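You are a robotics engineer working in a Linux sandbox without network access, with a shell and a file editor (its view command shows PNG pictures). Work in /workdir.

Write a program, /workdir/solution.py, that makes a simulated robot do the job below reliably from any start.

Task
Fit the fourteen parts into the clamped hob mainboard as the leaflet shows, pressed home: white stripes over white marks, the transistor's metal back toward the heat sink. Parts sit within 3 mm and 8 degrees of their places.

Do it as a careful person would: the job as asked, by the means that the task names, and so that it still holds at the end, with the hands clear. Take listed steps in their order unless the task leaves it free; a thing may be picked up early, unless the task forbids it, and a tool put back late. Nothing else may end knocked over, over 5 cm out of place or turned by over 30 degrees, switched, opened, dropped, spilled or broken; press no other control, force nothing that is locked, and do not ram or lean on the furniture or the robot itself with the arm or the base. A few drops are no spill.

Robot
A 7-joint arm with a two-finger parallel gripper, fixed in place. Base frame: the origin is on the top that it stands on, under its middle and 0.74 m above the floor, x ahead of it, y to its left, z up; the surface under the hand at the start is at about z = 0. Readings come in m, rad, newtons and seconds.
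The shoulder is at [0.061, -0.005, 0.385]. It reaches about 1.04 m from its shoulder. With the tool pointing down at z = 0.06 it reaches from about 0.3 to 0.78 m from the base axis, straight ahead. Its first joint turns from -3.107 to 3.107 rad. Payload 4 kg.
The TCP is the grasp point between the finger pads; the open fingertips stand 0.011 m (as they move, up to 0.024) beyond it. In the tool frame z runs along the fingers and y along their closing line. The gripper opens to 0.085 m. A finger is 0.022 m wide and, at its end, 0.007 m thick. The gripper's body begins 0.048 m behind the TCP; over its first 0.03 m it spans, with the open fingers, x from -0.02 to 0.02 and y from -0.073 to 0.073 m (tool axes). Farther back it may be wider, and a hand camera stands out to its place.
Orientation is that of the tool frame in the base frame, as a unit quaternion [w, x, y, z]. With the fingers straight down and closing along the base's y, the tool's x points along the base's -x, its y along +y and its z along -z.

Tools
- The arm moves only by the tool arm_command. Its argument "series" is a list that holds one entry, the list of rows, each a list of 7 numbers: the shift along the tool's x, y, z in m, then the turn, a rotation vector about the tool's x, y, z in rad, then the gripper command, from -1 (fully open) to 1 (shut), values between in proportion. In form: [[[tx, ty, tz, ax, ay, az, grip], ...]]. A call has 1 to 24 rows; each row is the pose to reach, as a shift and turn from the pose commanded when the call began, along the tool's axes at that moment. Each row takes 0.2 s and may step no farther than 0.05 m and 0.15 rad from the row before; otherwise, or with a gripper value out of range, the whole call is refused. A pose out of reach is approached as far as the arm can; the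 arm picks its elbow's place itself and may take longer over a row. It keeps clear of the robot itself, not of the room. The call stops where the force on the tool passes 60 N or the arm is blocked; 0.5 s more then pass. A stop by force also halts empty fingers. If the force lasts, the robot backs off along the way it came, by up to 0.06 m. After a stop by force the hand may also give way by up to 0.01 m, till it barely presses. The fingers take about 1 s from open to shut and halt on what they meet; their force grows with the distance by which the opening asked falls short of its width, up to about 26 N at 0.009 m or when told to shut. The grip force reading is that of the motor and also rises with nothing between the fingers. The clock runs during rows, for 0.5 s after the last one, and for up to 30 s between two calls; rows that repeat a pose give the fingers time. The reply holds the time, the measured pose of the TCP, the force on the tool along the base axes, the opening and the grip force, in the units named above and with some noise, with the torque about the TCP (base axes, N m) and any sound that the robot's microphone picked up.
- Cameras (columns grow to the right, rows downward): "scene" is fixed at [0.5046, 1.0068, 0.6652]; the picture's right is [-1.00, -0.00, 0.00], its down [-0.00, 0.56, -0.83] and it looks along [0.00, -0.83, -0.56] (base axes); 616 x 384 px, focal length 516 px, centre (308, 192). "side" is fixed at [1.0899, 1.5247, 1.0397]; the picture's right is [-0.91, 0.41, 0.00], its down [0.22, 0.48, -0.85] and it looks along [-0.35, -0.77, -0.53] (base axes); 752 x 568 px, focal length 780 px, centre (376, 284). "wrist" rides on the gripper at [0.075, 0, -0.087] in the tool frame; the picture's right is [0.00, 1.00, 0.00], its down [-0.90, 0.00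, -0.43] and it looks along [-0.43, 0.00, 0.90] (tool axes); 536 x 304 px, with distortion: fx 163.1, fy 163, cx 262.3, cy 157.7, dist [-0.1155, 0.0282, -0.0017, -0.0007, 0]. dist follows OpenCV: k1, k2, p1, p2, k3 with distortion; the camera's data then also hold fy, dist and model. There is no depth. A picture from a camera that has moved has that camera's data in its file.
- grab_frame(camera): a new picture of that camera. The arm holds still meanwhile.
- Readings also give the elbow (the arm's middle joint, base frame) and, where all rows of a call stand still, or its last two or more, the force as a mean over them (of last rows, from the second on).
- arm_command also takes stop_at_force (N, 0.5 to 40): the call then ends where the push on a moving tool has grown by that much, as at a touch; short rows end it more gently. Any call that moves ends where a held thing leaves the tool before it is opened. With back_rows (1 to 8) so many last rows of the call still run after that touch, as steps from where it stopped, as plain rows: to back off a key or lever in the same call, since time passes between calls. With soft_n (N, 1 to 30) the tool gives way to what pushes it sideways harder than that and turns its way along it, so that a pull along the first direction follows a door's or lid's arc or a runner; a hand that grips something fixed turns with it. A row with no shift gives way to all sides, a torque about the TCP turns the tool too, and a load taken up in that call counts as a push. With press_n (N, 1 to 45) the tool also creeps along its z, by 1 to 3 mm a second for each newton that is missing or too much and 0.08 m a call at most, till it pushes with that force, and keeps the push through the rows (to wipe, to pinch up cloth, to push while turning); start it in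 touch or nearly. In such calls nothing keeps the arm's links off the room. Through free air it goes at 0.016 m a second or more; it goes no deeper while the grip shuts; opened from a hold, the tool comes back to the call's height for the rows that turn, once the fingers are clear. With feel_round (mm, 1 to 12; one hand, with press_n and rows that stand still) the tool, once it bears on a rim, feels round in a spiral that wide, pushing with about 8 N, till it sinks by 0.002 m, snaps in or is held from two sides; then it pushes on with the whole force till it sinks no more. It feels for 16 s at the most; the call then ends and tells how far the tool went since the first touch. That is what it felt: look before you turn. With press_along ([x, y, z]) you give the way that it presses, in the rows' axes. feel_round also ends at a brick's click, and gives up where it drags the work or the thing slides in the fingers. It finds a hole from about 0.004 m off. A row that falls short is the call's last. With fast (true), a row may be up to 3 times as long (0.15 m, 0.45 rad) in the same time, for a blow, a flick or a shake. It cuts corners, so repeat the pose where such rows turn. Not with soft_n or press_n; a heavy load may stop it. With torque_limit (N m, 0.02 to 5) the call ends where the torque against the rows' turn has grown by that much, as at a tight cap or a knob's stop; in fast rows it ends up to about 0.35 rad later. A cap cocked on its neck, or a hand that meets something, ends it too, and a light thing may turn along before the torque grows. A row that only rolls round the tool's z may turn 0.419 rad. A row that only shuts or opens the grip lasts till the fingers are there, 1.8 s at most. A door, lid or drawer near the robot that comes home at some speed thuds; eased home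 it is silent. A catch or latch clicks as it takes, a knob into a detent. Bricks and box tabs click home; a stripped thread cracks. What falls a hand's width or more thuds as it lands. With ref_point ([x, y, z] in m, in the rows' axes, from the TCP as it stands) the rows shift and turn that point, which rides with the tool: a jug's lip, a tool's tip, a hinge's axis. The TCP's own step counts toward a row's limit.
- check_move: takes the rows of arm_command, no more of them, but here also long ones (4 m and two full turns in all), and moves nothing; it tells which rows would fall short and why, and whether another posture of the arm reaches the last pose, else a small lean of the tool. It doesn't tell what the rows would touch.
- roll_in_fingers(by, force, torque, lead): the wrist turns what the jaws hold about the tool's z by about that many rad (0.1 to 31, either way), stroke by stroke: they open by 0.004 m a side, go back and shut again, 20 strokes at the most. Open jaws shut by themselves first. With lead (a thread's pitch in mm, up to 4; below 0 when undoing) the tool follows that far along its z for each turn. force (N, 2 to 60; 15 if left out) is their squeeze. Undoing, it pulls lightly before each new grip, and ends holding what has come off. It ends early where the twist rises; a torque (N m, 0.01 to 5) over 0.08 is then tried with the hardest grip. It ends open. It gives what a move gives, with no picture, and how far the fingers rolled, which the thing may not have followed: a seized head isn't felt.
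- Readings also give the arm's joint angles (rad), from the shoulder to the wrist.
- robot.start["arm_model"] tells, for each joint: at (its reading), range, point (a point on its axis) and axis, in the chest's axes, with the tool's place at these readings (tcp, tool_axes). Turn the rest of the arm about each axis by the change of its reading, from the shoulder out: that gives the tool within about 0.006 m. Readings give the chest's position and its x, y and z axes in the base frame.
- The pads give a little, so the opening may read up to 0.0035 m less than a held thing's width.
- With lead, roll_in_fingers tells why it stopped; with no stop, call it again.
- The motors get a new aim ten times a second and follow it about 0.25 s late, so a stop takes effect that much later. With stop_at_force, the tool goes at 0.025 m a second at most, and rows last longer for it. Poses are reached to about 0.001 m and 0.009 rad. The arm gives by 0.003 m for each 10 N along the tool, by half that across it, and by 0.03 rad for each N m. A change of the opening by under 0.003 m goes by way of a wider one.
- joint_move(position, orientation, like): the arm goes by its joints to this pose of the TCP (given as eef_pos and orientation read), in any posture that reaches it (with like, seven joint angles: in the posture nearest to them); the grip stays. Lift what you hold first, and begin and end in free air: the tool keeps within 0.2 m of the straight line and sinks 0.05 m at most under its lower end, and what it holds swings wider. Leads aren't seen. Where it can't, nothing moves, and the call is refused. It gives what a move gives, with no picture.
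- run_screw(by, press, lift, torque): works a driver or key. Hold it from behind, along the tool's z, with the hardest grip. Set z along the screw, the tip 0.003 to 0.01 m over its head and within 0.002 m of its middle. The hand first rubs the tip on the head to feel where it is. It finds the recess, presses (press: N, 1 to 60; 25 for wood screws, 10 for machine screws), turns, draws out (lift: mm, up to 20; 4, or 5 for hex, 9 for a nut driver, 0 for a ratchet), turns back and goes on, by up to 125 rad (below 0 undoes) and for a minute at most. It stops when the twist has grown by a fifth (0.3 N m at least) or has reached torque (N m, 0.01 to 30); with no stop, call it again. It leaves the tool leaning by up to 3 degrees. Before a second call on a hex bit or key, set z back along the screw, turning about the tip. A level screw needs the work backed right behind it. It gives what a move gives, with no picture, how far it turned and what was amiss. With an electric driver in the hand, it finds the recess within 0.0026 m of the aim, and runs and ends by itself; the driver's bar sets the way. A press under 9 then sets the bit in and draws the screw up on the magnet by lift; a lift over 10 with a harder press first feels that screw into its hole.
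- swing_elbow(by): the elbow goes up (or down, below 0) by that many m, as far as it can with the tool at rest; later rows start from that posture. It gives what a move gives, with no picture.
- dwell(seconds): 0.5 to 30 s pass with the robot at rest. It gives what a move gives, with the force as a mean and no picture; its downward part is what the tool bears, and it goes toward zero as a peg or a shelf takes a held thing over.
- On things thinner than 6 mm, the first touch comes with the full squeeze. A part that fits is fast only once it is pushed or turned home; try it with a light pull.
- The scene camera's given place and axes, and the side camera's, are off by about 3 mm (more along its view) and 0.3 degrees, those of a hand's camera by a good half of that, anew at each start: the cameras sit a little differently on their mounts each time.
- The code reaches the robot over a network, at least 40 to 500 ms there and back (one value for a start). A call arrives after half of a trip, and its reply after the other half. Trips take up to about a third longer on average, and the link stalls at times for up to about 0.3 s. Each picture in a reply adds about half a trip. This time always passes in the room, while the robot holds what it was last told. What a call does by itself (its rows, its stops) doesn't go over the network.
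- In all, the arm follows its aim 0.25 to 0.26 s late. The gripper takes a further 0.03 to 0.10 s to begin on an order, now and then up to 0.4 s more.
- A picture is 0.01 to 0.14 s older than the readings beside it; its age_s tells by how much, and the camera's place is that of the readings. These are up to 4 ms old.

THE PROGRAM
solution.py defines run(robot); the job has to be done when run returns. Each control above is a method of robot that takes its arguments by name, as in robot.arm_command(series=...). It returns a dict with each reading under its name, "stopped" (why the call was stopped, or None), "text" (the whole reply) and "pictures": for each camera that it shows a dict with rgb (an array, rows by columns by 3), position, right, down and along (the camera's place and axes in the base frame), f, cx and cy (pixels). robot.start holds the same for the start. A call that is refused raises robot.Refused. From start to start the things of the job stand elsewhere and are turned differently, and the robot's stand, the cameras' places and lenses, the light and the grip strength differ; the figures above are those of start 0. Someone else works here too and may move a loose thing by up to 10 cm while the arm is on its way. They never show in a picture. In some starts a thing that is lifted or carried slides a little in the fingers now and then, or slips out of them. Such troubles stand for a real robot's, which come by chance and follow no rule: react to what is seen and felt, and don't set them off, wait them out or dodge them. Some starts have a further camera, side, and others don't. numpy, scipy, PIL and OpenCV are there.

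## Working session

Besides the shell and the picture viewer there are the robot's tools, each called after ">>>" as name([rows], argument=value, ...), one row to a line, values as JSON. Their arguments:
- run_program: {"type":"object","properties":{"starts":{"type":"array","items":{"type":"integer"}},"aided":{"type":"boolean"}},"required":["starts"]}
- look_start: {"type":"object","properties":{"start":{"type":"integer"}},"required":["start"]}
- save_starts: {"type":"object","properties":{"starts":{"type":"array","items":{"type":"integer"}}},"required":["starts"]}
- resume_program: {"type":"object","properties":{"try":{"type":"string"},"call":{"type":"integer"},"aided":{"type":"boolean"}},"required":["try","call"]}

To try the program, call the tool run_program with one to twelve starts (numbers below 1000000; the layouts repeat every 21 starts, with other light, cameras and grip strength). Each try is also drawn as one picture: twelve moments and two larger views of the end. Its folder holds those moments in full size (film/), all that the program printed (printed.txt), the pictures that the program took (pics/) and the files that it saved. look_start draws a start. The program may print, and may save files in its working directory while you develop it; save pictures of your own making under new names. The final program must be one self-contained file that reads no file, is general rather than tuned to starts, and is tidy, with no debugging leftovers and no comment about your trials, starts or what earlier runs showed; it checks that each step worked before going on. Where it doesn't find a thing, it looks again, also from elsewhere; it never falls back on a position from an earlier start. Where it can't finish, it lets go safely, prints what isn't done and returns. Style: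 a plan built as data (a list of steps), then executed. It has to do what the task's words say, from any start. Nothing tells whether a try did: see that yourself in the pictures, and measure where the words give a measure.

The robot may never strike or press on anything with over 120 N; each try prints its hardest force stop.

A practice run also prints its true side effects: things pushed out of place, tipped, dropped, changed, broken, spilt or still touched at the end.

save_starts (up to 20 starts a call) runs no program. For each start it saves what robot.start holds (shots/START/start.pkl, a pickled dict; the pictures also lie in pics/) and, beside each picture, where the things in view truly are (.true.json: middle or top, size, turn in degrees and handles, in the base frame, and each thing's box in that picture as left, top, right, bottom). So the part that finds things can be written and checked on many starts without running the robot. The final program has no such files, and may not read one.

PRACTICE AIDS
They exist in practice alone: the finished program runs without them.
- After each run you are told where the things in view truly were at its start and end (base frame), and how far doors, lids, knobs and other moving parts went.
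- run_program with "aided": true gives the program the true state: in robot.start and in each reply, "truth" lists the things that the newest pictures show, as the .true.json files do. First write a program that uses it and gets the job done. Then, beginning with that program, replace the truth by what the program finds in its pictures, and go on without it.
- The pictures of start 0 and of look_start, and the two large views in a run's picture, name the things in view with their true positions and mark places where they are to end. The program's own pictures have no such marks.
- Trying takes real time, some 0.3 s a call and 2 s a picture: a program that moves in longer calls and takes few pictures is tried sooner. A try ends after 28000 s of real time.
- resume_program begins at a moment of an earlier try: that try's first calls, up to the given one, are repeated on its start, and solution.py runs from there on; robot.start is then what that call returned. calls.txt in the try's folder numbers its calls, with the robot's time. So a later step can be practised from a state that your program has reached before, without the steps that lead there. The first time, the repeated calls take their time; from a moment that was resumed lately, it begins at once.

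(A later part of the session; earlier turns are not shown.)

View /workdir/runs/039_start180/film.png

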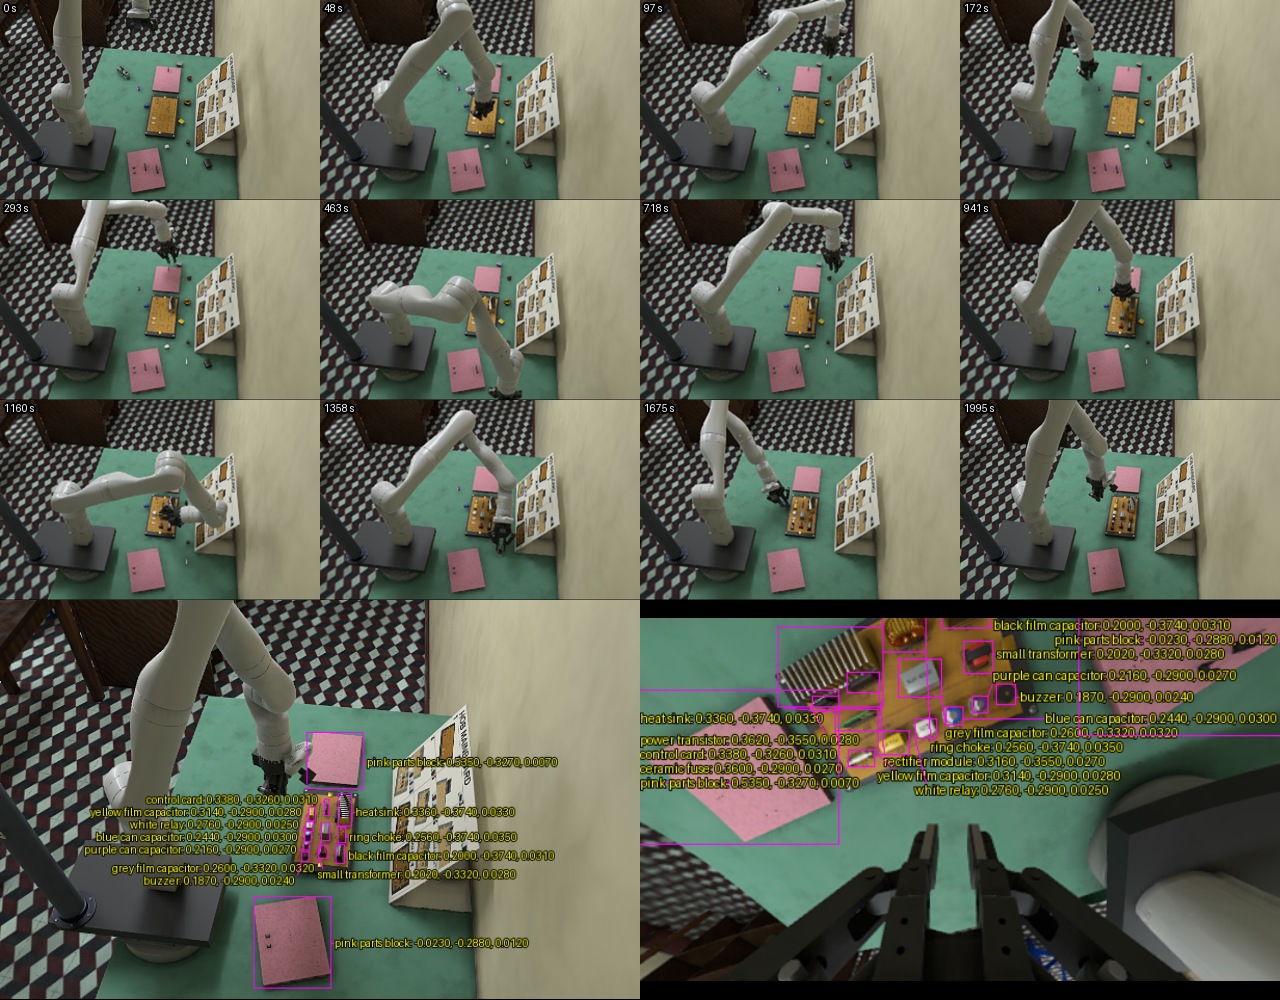

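```bash
cd /workdir; sed -n 1745,2315p solution.py
```

```text
            lack = self.obstacles.shortfall(tool, [0], 1.2 * MM, 5 * MM)
            ease = min(self.kinematics.ease(tool), self.kinematics.ease(shifted(tool, 0.04 * Z)), 0.2)
            cost = 0.004 * abs(lean) + 0.05 * (yaw in (0, 180)) + 300 * max(lack, 0) + 0.005 * gap(tool, start)[1]
            options.append((ease - cost, tool, tip))
        return max(options, key=lambda option: option[0])[1:]


# ---------------------------------------------------------------- the job

CLOSE = (0.065, 0.08, 0.1, 0.125, 0.16, 0.2, 0.26)
CALIBRATION_VIEWS = (  # the hand's quarter turns, the place along the board, the sideways slant and the distance
    (0, 0.04, 0.0, 0.095), (1, -0.04, 0.4, 0.15), (1, -0.04, 0.0, 0.1), (2, 0.04, 0.0, 0.095), (2, 0.0, 0.4, 0.16),
    (3, -0.04, 0.0, 0.1), (3, 0.04, 0.4, 0.15))
ATTEMPTS = 20
SURVEYS = 10
FAINT = 0.1  # a black part may fit the pictures no better than this against the board's dark holder
LIGHT_PUSH = 2.5
SLIDE = 18 * MM  # a held part may have slid this far down in the fingers
STRETCH = 0.0017  # by this share the arm's reach grows when it pushes down
UPRIGHT = 2.5 * DEG
TOLERATED_LEAN = 8 * DEG
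LOW_PART = 8 * MM  # beside a lower part the fingertips go right down to what it lies on


class Trouble(Exception):
    pass


class Job:
    def __init__(self, robot):
        self.robot, self.arm, self.scene = robot, Arm(robot), Scene()
        self.gains, self.mount, self.surveys = np.ones(3), np.zeros(6), 0
        self.overview, self.close_ups, self.hover = [], [], 0.0
        self.camera = inverse(self.arm.pose) @ Picture(robot.start['pictures']['wrist'], self.gains).pose

    # ---- getting about

    def bumped(self):
        """Tells whether the hand has met something unknown; it then backs off, and keeps clear of that place."""
        arm, force = self.arm, np.array(self.arm.reply['force'])
        if np.linalg.norm(force) < 8:
            return False
        x, y, z = arm.pose[:3, 3] + np.cross(force, arm.reply['wrist_torque']) / (force @ force)
        if not self.holding():
            self.scene.clutter.append((frame(at=(x, y, 0)), np.array([0.015, 0.015, min(z + 0.03, 0.1)])))
        arm.ease_off()
        arm.rise(0.05)
        return True

    def go(self, goal, obstacles, opening=None, load=(), onward=()):
        """Take the tool to the goal, if need be by way of an easy pose high up; tells whether it is there."""
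        arm = self.arm
        there = travel(arm, goal, obstacles, opening, load, onward)
        if not there and not arm.stopped and arm.kinematics.postures(goal):
            azimuth, *_, roll = arm.kinematics.bearing(arm.aim)
            easy = max((arm.kinematics.pose([np.clip(azimuth, -2.6, 2.6), 0.42, 0.34, 0, 0, roll + by]) for by in (0, 0.7, -0.7)),
                       key=arm.kinematics.ease)
            if not travel(arm, easy, obstacles, None, load) and not arm.stopped:
                arm.rise(easy[2, 3] - arm.aim[2, 3])
                arm.jump(easy, arm.kinematics.postures(easy)[0][1])
            there = not arm.stopped and travel(arm, goal, obstacles, opening, load, onward)
        return not self.bumped() and there

    def approach(self, goal, obstacles, opening=None, load=()):
        """Bring the tool to rest straight above the goal, clear of everything; gives its height over the goal in mm."""
        arm = self.arm
        points = np.vstack([HAND, finger_points(arm.width if opening is None else opening), np.reshape(load, (-1, 3))])
        hover = obstacles.above(goal, points, 10 * MM)
        self.hover = hover[2, 3]
        if self.hover > 0.4 or not self.go(hover, obstacles, opening, load, [goal]):
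            raise Trouble(arm.stopped or 'the arm finds no way there')
        return (self.hover - goal[2, 3]) / MM

    def descend(self, goal, point, heights, force=3):
        """Bring this point of the tool down to these heights over its goal in turn; tells whether nothing was met."""
        for height in heights:
            if not self.arm.steer(shifted(goal, Z * height * MM), point, step=4 * MM, stop_at_force=force):
                return False
        return True

    def ascend(self, beyond=0.0):
        """Go back up to the height of the last approach."""
        self.arm.rise(self.hover + beyond - self.arm.aim[2, 3])

    # ---- looking

    def picture(self, balance=False):
        data = self.robot.grab_frame(camera='wrist')['pictures']['wrist']
        self.gains = white_balance(data['rgb']) if balance else self.gains
        return Picture(data, self.gains, Thing(hand_solids(self.arm.width), self.arm.pose)).mounted(self.mount)

    def look(self, target, direction, radius, distances, cover=0.0, balance=False, heading=0 * X):
        """A picture of this place in a list, or none; all that is lower than the cover counts as in the way."""
        obstacles = self.scene.obstacles()
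        obstacles.table += cover
        goal = viewpoint(self.arm, self.camera, target, unit(direction), radius, distances, obstacles, heading)
        if goal is not None and self.go(goal, obstacles, LOOK_OPENING):
            return [self.picture(balance)]
        if self.arm.stopped:
            self.arm.rise(0.03)
        return []

    def find_board(self):
        scene, arm = self.scene, self.arm
        data = self.robot.start['pictures']['scene']
        guesses = [pose[:3, 3] for vote, pose in boards_in(Picture(data, white_balance(data['rgb'])), (0.1, 0), 1.6) if vote > 0.55]
        guesses += [arm.kinematics.pose([azimuth, 0.38, 0, 0, 0, 0])[:3, 3] for azimuth in (0, -0.8, -1.6, 0.8, 1.6)]
        arm.rise(0.34 - arm.aim[2, 3])
        for place in guesses:
            for picture in self.look(place, Z, 0.13, (0.45,), 0.28, balance=True):
                vote, pose = boards_in(picture, place, 0.8)[0]
                if vote > 0.6:
                    scene.board.pose = pose
                    scene.tall.append(Thing([block('any', 3000, 100, 0, 900, y=300)], scene.floor()))
                    return
        raise Trouble('the board is not to be seen')

    def map_table(self):
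        """From high up, find the leaflet, the wall and the foam blocks, and look along the table beyond them."""
        scene, self.overview = self.scene, []

        def look_over(places):
            for place in places:
                self.overview += self.look(place, Z, 0.13, (0.42, 0.48), 0.05 if self.surveys else 0.28)

        for places in (((-0.42, 0.05), (0, 0), (0.42, 0.05)), ((0.38, 0.25), (0.3, -0.15), (-0.3, -0.15), (-0.38, 0.25))):
            look_over(apply(scene.floor(), (u, v, 0)) for u, v in places)
            if scene.map_out(self.overview):
                break
        if len(scene.tall) < 3:
            raise Trouble('the table is not to be seen')
        look_over(filter(scene.on_table, apply(scene.floor(), [0.58 * X, -0.58 * X])))

    def measure_board(self):
        """Find the board's exact place and the camera's mounting error from the holes."""
        scene, holes = self.scene, np.vstack([part.pins + part.seat for part in self.scene.parts])
        for swerve in (0, 1.0, 2.0):
            pictures = self.look(scene.board.pose[:3, 3], Z, 0.09, (0.22, 0.26, 0.3), 0.05)
            for vote, pose in boards_in(pictures[0], scene.board.pose[:3, 3], 0.4)[:1] if pictures else ():
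                scene.board.pose = pose if vote > 0.6 else scene.board.pose
            first = unit(self.arm.pose[:3, 0] * (1, 1, 0))
            for quarter, u, slant, distance in CALIBRATION_VIEWS:
                heading = turn((swerve + quarter * 90 * DEG) * Z) @ first
                pictures += self.look(apply(scene.board.pose, (u, 0, 0)), Z + slant * np.cross(Z, heading), 0.3 * distance,
                                      distance * np.array([1, 1.2, 1.5]), 0.05, heading=heading)
            if len(pictures) > 2:
                board, mount, share = calibrate(pictures, scene.board.pose, holes)
                if share > 0.45:
                    scene.board.pose, self.mount, self.close_ups = board, mount, [picture.mounted(mount) for picture in pictures]
                    return
        raise Trouble("the board's holes are not to be seen")

    def survey(self):
        """Look the table over and find all loose parts anew."""
        scene, pictures = self.scene, list(self.close_ups)
        if self.surveys == SURVEYS:
            return
        if self.surveys:
            self.map_table()
            pictures = [picture for side in (1, -1) for picture in
                        self.look(scene.board.pose[:3, 3], Z + 0.4 * side * turn(self.surveys * Z) @ X, 0.09, (0.18, 0.22, 0.27), 0.05)]
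        du, dv, lower = ((0, 0, 0), (0.05, 0.04, 0.04), (-0.05, -0.04, 0.04))[self.surveys % 3]
        self.surveys += 1
        for u, v in ((-0.14, -0.16), (-0.4, -0.16), (-0.4, 0.16), (-0.14, 0.08), (0.14, 0.08), (0.4, 0.16), (0.42, -0.08), (0.14, -0.12)):
            place = apply(scene.floor(), (u + du, v + dv, 0.01))
            pictures += self.look(place, Z, 0.07, np.array([0.21, 0.26, 0.33]) - lower, UNSEEN_HEIGHT * (self.surveys == 1))
        for foam in scene.foams:
            front = turn(0.5 * np.sign(du) * Z) @ -scene.board.pose[:3, 1]
            pictures += self.look(foam.pose[:3, 3], Z + 0.9 * front, 0.07, (0.16, 0.2, 0.25), 0.05)
        everything = [picture.mounted(self.mount) for picture in self.overview] + pictures
        scene.map_out(everything)
        for part in scene.loose():
            part.lose()
        scene.spot(pictures, scene.loose())
        scene.find_clutter(everything)
        if self.surveys == 1:
            scene.foreign = list(scene.clutter)

    def search(self, part):
        """Look for a lost part round where it was last, each time from other sides, or else all over the table."""
        if part.lost_at is None:
            self.survey()
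        else:
            place, pictures = np.r_[part.lost_at[:2], BOARD_TOP], []
            part.searches += 1
            for lean in (Z, *tube_skin(0.5, [1], 3) @ turn(part.searches * Z)):
                pictures += self.look(place, lean, 0.09, (0.18, 0.22, 0.27), 0.05)
            self.scene.spot(pictures, [part], 0.22, place, (0.4, 0.4), (5, 14, 23, 32) if part.handled else (5,))
        if part.pose is None:
            raise Trouble('it is not to be seen')

    def inspect(self, part):
        """Find the part's exact pose from close by, and correct those of its neighbours."""
        scene, pictures, guess = self.scene, [], None
        if part.pose is None:
            self.search(part)
        side = unit(part.pose[:3, 1 if part.shape != 'rod' and abs(part.pose[2, 2]) > 0.7 else 2] * (1, 1, 0))
        side = np.cross(Z, part.pose[:3, 0]) if part.shape == 'rod' else side
        for directions in ((Z, side, -side), (np.cross(Z, side), np.cross(side, Z))):
            for direction in directions:
                pictures += self.look(apply(part.pose, part.middle), direction + 0.8 * Z, part.radius, CLOSE)
            for _ in range(2):
                place = apply(part.pose, part.middle)
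                guess = scene.judge(part, place, pictures, 5)
                if guess is None or guess.fit < FAINT:
                    break
                part.pose = guess.pose
                if np.linalg.norm(apply(part.pose, part.middle) - place) < 8 * MM:
                    break
            if guess is None or guess.fit < FAINT or guess.match > 0.4 and guess.lead > part.lead and len(pictures) > 2:
                break
        place = apply(part.pose, part.middle)
        tracked = part.handled and part.lost_at is None
        least = FAINT if part.handled and part.telling == ['black'] and scene.on_board(part) else 0.21 * part.plainness
        if guess is None or min(guess.fit, guess.match) < least \
                or guess.match < 0.45 and not tracked and scene.mistaken(part, guess, pictures):
            part.lose(place if part.lost_at is None else None)
            part.missed.append(place)
            raise Trouble('it is not where it seemed to be')
        scene.confirm(part)
        doubtful = [other for other in scene.loose() if other is not part and (other.pose is None or gap(other.pose, part.pose)[0] < 0.13)]
        for other in scene.loose_near(part.pose, part, 0.06):
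            better = scene.judge(other, apply(other.pose, other.middle), pictures, 3)
            if better and better.fit > 0.3:
                other.pose, doubtful = better.pose, [rest for rest in doubtful if rest is not other]
        scene.spot(pictures, doubtful, 0.33, place, (0.14, 0.14))
        return guess

    # ---- handling

    def pick(self, part, move):
        """Take the part up; gives its pose in the tool's frame."""
        arm, grip, goal = self.arm, move.grip, move.source @ move.grip.hand
        opening, tips = min(grip.width + 2 * move.play, STROKE), Z * fingertip(grip.width)
        heights, closing = apply(move.source, part.hull)[:, 2], part.pose[:3, :3] @ grip.hand[:3, 1]
        depth = heights.max() - apply(goal, tips)[2]
        entry = shifted(goal, move.way_out - depth * closing[2] * closing * (1, 1, 0))  # the fingers go in along a tilted part's faces

        def retreat():
            if any(move.way_out):
                arm.move(shifted(arm.aim, (entry - arm.aim)[:3, 3] * (1, 1, 0) + 6 * MM * Z), step=6 * MM)
            self.ascend()

        height = self.approach(entry, self.scene.obstacles(), opening)
        match = self.scene.match(part, part.pose, [self.picture()])
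        part.doubted = match is not None and match < 0.05 and not part.doubted
        if part.doubted:
            raise Trouble('it has been moved')
        part.fumbles += 1
        slanting = gap(entry, goal)[0] > 2 * MM
        if self.descend(entry, tips, [min(height - 5, depth / MM) if slanting else height - 5]):
            self.descend(goal, tips, (3, 0))
        if arm.pose[2, 3] > goal[2, 3] + 3 * MM:
            retreat()
            raise Trouble('the fingers met something')
        if not arm.stopped and np.linalg.norm(arm.miss(goal, tips)) > 0.6 * MM:
            self.descend(goal, tips, [0])
        if np.ptp(heights) < LOW_PART:
            if not arm.stopped:
                arm.move(shifted(arm.aim, -3.5 * MM * Z), step=0.5 * MM, stop_at_force=2)
            arm.ease_off()
        arm.open_to(0, wait=1)
        arm.snapped, part.handled = False, True
        off = inverse(goal) @ arm.pose
        if not -3.5 * MM - PIN * abs(grip.hand[2, 1]) < arm.width - grip.width < 3 * MM:
            arm.open_to(max(opening, arm.width + 4 * MM))
            retreat()
            raise Trouble('the fingers did not shut on it as they should')
        retreat()
        part.fumbles *= arm.width < 1.5 * MM
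        return inverse(grip.hand @ frame(turn(turn_vector(off[:3, :3]) * Y), off[:3, 3] * (1, 0, 1)))

    def carry(self, part, held, pose):
        """Bring the held part to rest above this pose; gives the tool's pose for it."""
        self.check_hold(part)
        goal, skin = pose @ inverse(held), apply(held, part.skin)
        try:
            self.approach(goal, self.scene.obstacles([part]), load=np.vstack([skin, skin - SLIDE * goal[2, :3]]))
        finally:
            self.check_hold(part)
        return goal

    def holding(self):
        return self.arm.grip == 1 and self.arm.width > 1.5 * MM and 'left the tool' not in str(self.arm.stopped)

    def check_hold(self, part):
        if not self.holding():
            part.lose(self.arm.pose[:3, 3])
            self.arm.open_to(LOOK_OPENING)
            self.arm.rise(0.02)
            raise Trouble('it slipped out of the fingers')

    def let_go(self, play):
        arm = self.arm
        arm.ease_off(LIGHT_PUSH if arm.snapped else 0.5)
        arm.open_to(min(arm.width + 2 * play + MM, STROKE))
        self.ascend(3 * MM)

    def set_down(self, part, held, move):
        goal = self.carry(part, held, move.goal)
        if self.descend(goal, apply(held, part.middle), [2], 2):
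            self.arm.move(shifted(self.arm.aim, -12 * MM * Z), step=MM, rest=0, stop_at_force=2)
        part.pose = self.arm.pose @ held
        self.let_go(PLAY)

    def lay_down(self, part):
        """Lower the held part onto whatever is under it."""
        arm = self.arm
        self.hover = arm.aim[2, 3]
        arm.move(shifted(arm.aim, -self.hover * Z), step=4 * MM, rest=0, stop_at_force=2)
        part.lose(arm.pose[:3, 3])
        self.let_go(PLAY)

    def slide(self, way, reach):
        """Slide the pins lightly over the board for this far; tells 'sank' or 'held' if that befalls them first."""
        arm = self.arm
        start, level = arm.pose[:3, 3] @ way, arm.pose[2, 3]
        for _ in range(4 + int(reach / MM)):
            arm.press(LIGHT_PUSH, 4, 1.1 * MM * way)
            level = max(level, arm.pose[2, 3])
            if arm.snapped or level - arm.pose[2, 3] > 0.9 * MM:
                return 'sank'
            if arm.pose[:3, 3] @ way - start > reach:
                break
            if -arm.force @ way > 1.6 + 0.45 * arm.force[2]:
                return 'held'
        return None

    def untwist(self, pins):
        """Pins that meet their holes a little askew jam there; turn with the twist that they give. Tells whether they snap home."""
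        arm, before = self.arm, 0.0
        for _ in range(5):
            twist = (arm.reply['wrist_torque'] - np.cross(arm.pose[:3, :3] @ pins, arm.reply['force']))[2]
            if arm.snapped or abs(twist) < 0.045 or twist * before < 0:
                break
            arm.press(9, spin=2 * DEG * np.sign(twist), pivot=pins)
            before = twist
        return arm.snapped

    def caught(self, part, pins, across, rim):
        """Press on the pins; tells whether they snap home, or stand under this height and are held from both sides."""
        arm = self.arm
        for _ in range(3):
            arm.ease_off(LIGHT_PUSH)
            if arm.snapped or arm.press(9) or part.shape == 'can' and self.untwist(pins):
                return True
            low = arm.pose[2, 3] < rim
            arm.ease_off(LIGHT_PUSH)
            felt = self.slide(across, 1.8 * MM)
            if felt == 'held':
                felt = self.slide(-across, 1.9 * MM)
            if felt != 'sank':
                return felt == 'held' and low
        return False

    def feel_holes(self, part, home, pins, firm):
        """Set the pins down where their holes should be, and feel round for them; tells whether they are in."""
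        arm, across = self.arm, unit(home[:3, 1] * (1, 1, 0))
        ahead = np.cross(Z, across)
        if self.descend(home, pins, (max(-arm.miss(home, pins)[2] / MM, 13), 9)):
            arm.move(shifted(arm.aim, -10 * MM * Z), step=0.7 * MM, rest=0, stop_at_force=2.5)
        rim = arm.pose[2, 3] + max(arm.miss(home, pins)[2] + 7.3 * MM, -MM)
        if firm and (arm.press(9) or arm.press(12, 3, feel_round=4)):
            return True
        if self.caught(part, pins, across, rim):
            return True
        for place in (0 * ahead, 4 * MM * ahead, -4 * MM * ahead):
            way = (arm.miss(home, pins) + place) * (1, 1, 0)
            if self.slide(unit(way), np.linalg.norm(way) - 0.5 * MM) and self.caught(part, pins, across, rim):
                return True
        return False

    def touch_top(self, part, pose):
        """Lower the shut fingertips onto the part at or over this pose; gives the tool's pose for it and the point that bears."""
        arm = self.arm
        home, tip = Planner(self.scene, arm.kinematics, part).pressing(pose, arm.aim)
        height = self.approach(home, self.scene.obstacles(), 0)
        if self.descend(home, tip, (height, -arm.miss(home, tip)[2] / MM - 6)):
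            arm.move(shifted(arm.aim, Z * arm.miss(home, tip)[2]), step=MM, rest=0, stop_at_force=2.5)
        return home, tip

    def push_home(self, part, seat):
        """Press the part that stands in its holes or on its clips home with the shut fingertips."""
        arm = self.arm
        home, tip = self.touch_top(part, seat)
        centring = seat[:3, 0] * (seat[:3, 0] @ ((seat - part.pose)[:3, 3] - STRETCH * home[:3, 3]))
        for force, options in ((10, {'shift': centring}), (14, {'feel_round': 1.5}), (22, {}), (30, {})) if arm.stopped else ():
            if not arm.snapped and arm.miss(home, tip)[2] < MM:
                arm.press(force, **options)
        self.ascend()

    def straighten(self, part):
        """A slim can may lean in its holes; as long as it does, bear on its top and draw that back."""
        arm, seat = self.arm, part.pose
        for tries_left in (3, 2, 1, 0) if part.fitted else ():
            lean = self.scene.lean(part, [picture for side in (1, -1, 0) for picture in
                                          self.look(apply(seat, part.middle), 0.8 * Z + side * seat[:3, 1], part.radius, CLOSE)])
            if lean is not None and abs(lean) < (UPRIGHT if tries_left else TOLERATED_LEAN):
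                return
            if lean is None or not tries_left:
                raise Trouble(f'the {part.name} is not seen to stand upright')
            offset = seat[:3, 0] * lean * (part.size[2] + PIN)
            home, tip = self.touch_top(part, shifted(seat, offset - 2 * MM * Z))
            goal = shifted(home, -offset - 0.7 * MM * unit(offset))
            for _ in range(5 * bool(arm.stopped)):
                arm.press(8, 5, seat[:3, 0] * np.clip(arm.miss(goal, tip) @ seat[:3, 0], -2 * MM, 2 * MM))
            self.ascend()

    def finish(self, part, seat):
        """Press the released part home unless it has snapped in already."""
        if not self.arm.snapped:
            self.push_home(part, seat)
        if not self.arm.snapped:
            raise Trouble('it did not snap home')
        part.pose, part.fitted = seat, True

    def plug_in(self, part, held, move):
        """Feel the pins into their holes and press the part home."""
        arm, seat, pins = self.arm, move.goal, apply(held, -PIN * Z)
        home = self.carry(part, held, seat)
        if not self.feel_holes(part, home, pins, move.grip.hold > 2.2 and part.shape != 'can'):
            arm.ease_off()
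            self.ascend(3 * MM)
            raise Trouble('the pins do not find their holes')
        part.pose = shifted(seat, Z * PIN * (not arm.snapped))
        self.let_go(TIGHT_PLAY)
        self.finish(part, seat)

    def clip_in(self, part, held, move):
        """Lay the fuse on its clips and press it in."""
        arm, over = self.arm, move.goal
        goal = self.carry(part, held, over)
        if self.descend(goal, apply(held, part.middle), (7, 4, 3)):
            arm.move(shifted(arm.aim, -8 * MM * Z), step=MM, rest=0, stop_at_force=2)
        part.pose = shifted(over, (arm.pose - goal)[:3, 3] * (1, 1, 0) - 2 * MM * Z)
        self.let_go(TIGHT_PLAY)
        self.finish(part, shifted(self.scene.seats(part)[0], 2 * MM * Z))

    def transfer(self, part, move, finish):
        """Pick the part up and finish with it; if that fails, it goes back to where it was."""
        origin = shifted(part.pose, move.way_out)
        part.failed.append(move.grip.hand[:3, :3])
        held = self.pick(part, move)
        try:
            finish(part, held, move)
        except Trouble:
            if self.holding():
                self.set_down(part, held, replace(move, goal=origin))
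            raise
        finally:
            if self.holding():
                self.lay_down(part)
        part.failed.pop()

    def work_loose(self, part, inward):
        """A part that sticks in a foam block's edge would lift the block; tip it slowly over onto the block instead."""
        arm = self.arm
        side = max((X, -X, Y, -Y), key=lambda side: part.pose[:3, :3] @ side @ inward)
        inward, width = unit(part.pose[:3, :3] @ side * (1, 1, 0)), abs(np.cross(Z, side) @ part.size)
        pivot = np.r_[apply(part.pose, part.middle)[:2], FOAM_TOP + MM] + inward * abs(side @ part.size) / 2
        axis, corner = np.cross(Z, inward), np.array([-PAD / 2, 0, fingertip(width)])
        R = turn(13 * DEG * axis) @ np.stack([-inward, axis, -Z], 1)
        for deeper in (1, 4, 8, 10):
            goal = frame(R, pivot + 3 * MM * Z + deeper * MM * inward - R @ corner)
            height = self.approach(goal, self.scene.obstacles(), width + 2 * PLAY + MM)
            if self.descend(goal, corner, (height, 4, 0)):
                arm.open_to(0, wait=1)
                for _ in range(4 * (abs(arm.width - width) < 3 * MM)):
                    poses = [turned(arm.aim, angle * DEG * axis, pivot) for angle in np.linspace(0, 8, 22)]
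                    arm.follow(poses, press_n=5, press_along=(-arm.aim[2, :3]).tolist())
            self.let_go(PLAY)
        part.pose = turned(part.pose, 90 * DEG * axis, pivot)

    def nudge(self, part):
        """Push a part that is hemmed in gently toward more room."""
        arm, part.fumbles = self.arm, 0
        push = Planner(self.scene, arm.kinematics, part).pushing()
        if push is None:
            raise Trouble('the fingers find no hold on it')
        start, shift = push
        part.failed.append(part.pose[:3, :3].T @ start[:3, :3])
        height = self.approach(start, self.scene.obstacles(), 0)
        self.descend(start, Z * fingertip(0), (height, 3, 0))
        origin = arm.pose[:3, 3]
        arm.move(shifted(arm.aim, shift), step=4 * MM, stop_at_force=6)
        part.pose = shifted(part.pose, 0.85 * (arm.pose[:3, 3] - origin) * (1, 1, 0))
        arm.move(shifted(arm.aim, -3 * MM * unit(shift)), rest=0)
        self.ascend(0.01)

    def set_aside(self, part, on_side=False):
        move = Planner(self.scene, self.arm.kinematics, part).staging(on_side)
        if move:
            self.transfer(part, move, self.set_down)
            part.failed = []
            part.rested.append(move.goal[2, :3])
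        return move is not None

    def in_the_way(self, part):
        """The loose parts near this one's seat, those on the board that would be hemmed in later, and those lost round there."""
        scene, seat = self.scene, self.scene.seats(part)[0]
        others = [other for other in scene.loose() if other is not part]
        strays = [other for other in others if scene.on_board(other) and len(other.failed) < 2]
        lost = [other for other in others if other.pose is None and other.lost_at is not None and other.searches < 2
                and np.linalg.norm(other.lost_at[:2] - seat[:2, 3]) < 0.16]
        return scene.loose_near(seat, part, 14 * MM) + strays + lost

    def advance(self, part):
        """Bring the part one move nearer to being fitted."""
        scene, seat = self.scene, self.scene.seats(part)[0]
        for other in self.in_the_way(part)[:1]:
            self.inspect(other)
            if other in self.in_the_way(part) and self.set_aside(other):
                return
        guess = self.inspect(part)
        if (inward := scene.edge_holding(part)) is not None:
            return self.work_loose(part, inward)
        if part.fumbles > 1 and not scene.in_foam(part):
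            return self.nudge(part)
        blind = part.shape == 'can' and part.pose[2, 2] > 0.9 and guess.lead < 0.02
        askew = guess.leaning and (abs(part.pose[2, 0]) > 0.1 or part.shape == 'can')
        planner = Planner(scene, self.arm.kinematics, part)
        moves = [] if askew or blind else planner.fittings(part.pose, planner.obstacles)
        unsure = scene.on_board(part) and guess.lead < 2 * part.lead or len(part.failed) % 3 == 2 and not scene.in_foam(part)
        if (unsure or not moves or moves[0].score < 6) and self.set_aside(part, blind):
            return
        if moves:
            return self.transfer(part, moves[0], self.clip_in if part.shape == 'rod' else self.plug_in)
        for other in scene.loose_near(part.pose, part, 0.05) + scene.loose_near(seat, part, 0.05):
            self.inspect(other)
            if self.set_aside(other):
                return
        self.nudge(part)

    def fit(self, part):
        troubles = 0
        for _ in range(ATTEMPTS):
            if part.fitted:
                return
            try:
                self.advance(part)
            except Exception as trouble:
                print(f'{part.name}: {trouble}; trying again')
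                troubles += 1
                if troubles % 4 == 0:
                    self.survey()
        if not part.fitted:
            raise Trouble(f'the {part.name} is not fitted')

    def withdraw(self):
        self.arm.rise(0.16 - self.arm.aim[2, 3])


def run(robot):
    job = Job(robot)
    parts = job.scene.parts
    plan = [  # each step with the part that it acts on; one that resists gets a second turn after the others
        (job.find_board,), (job.map_table,), (job.measure_board,), (job.survey,),
        *[(job.fit, part) for part in parts + parts],
        *[(job.straighten, part) for part in parts if part.slim],
    ]
    for action, *arguments in plan:
        try:
            action(*arguments)
        except Exception as trouble:
            print(f'Not done: {trouble}')
            if not arguments:
                break
    job.withdraw()
    missing = [part.name for part in parts if not part.fitted]
    print('Not fitted: ' + ', '.join(missing) if missing else 'All fourteen parts are fitted.')
```

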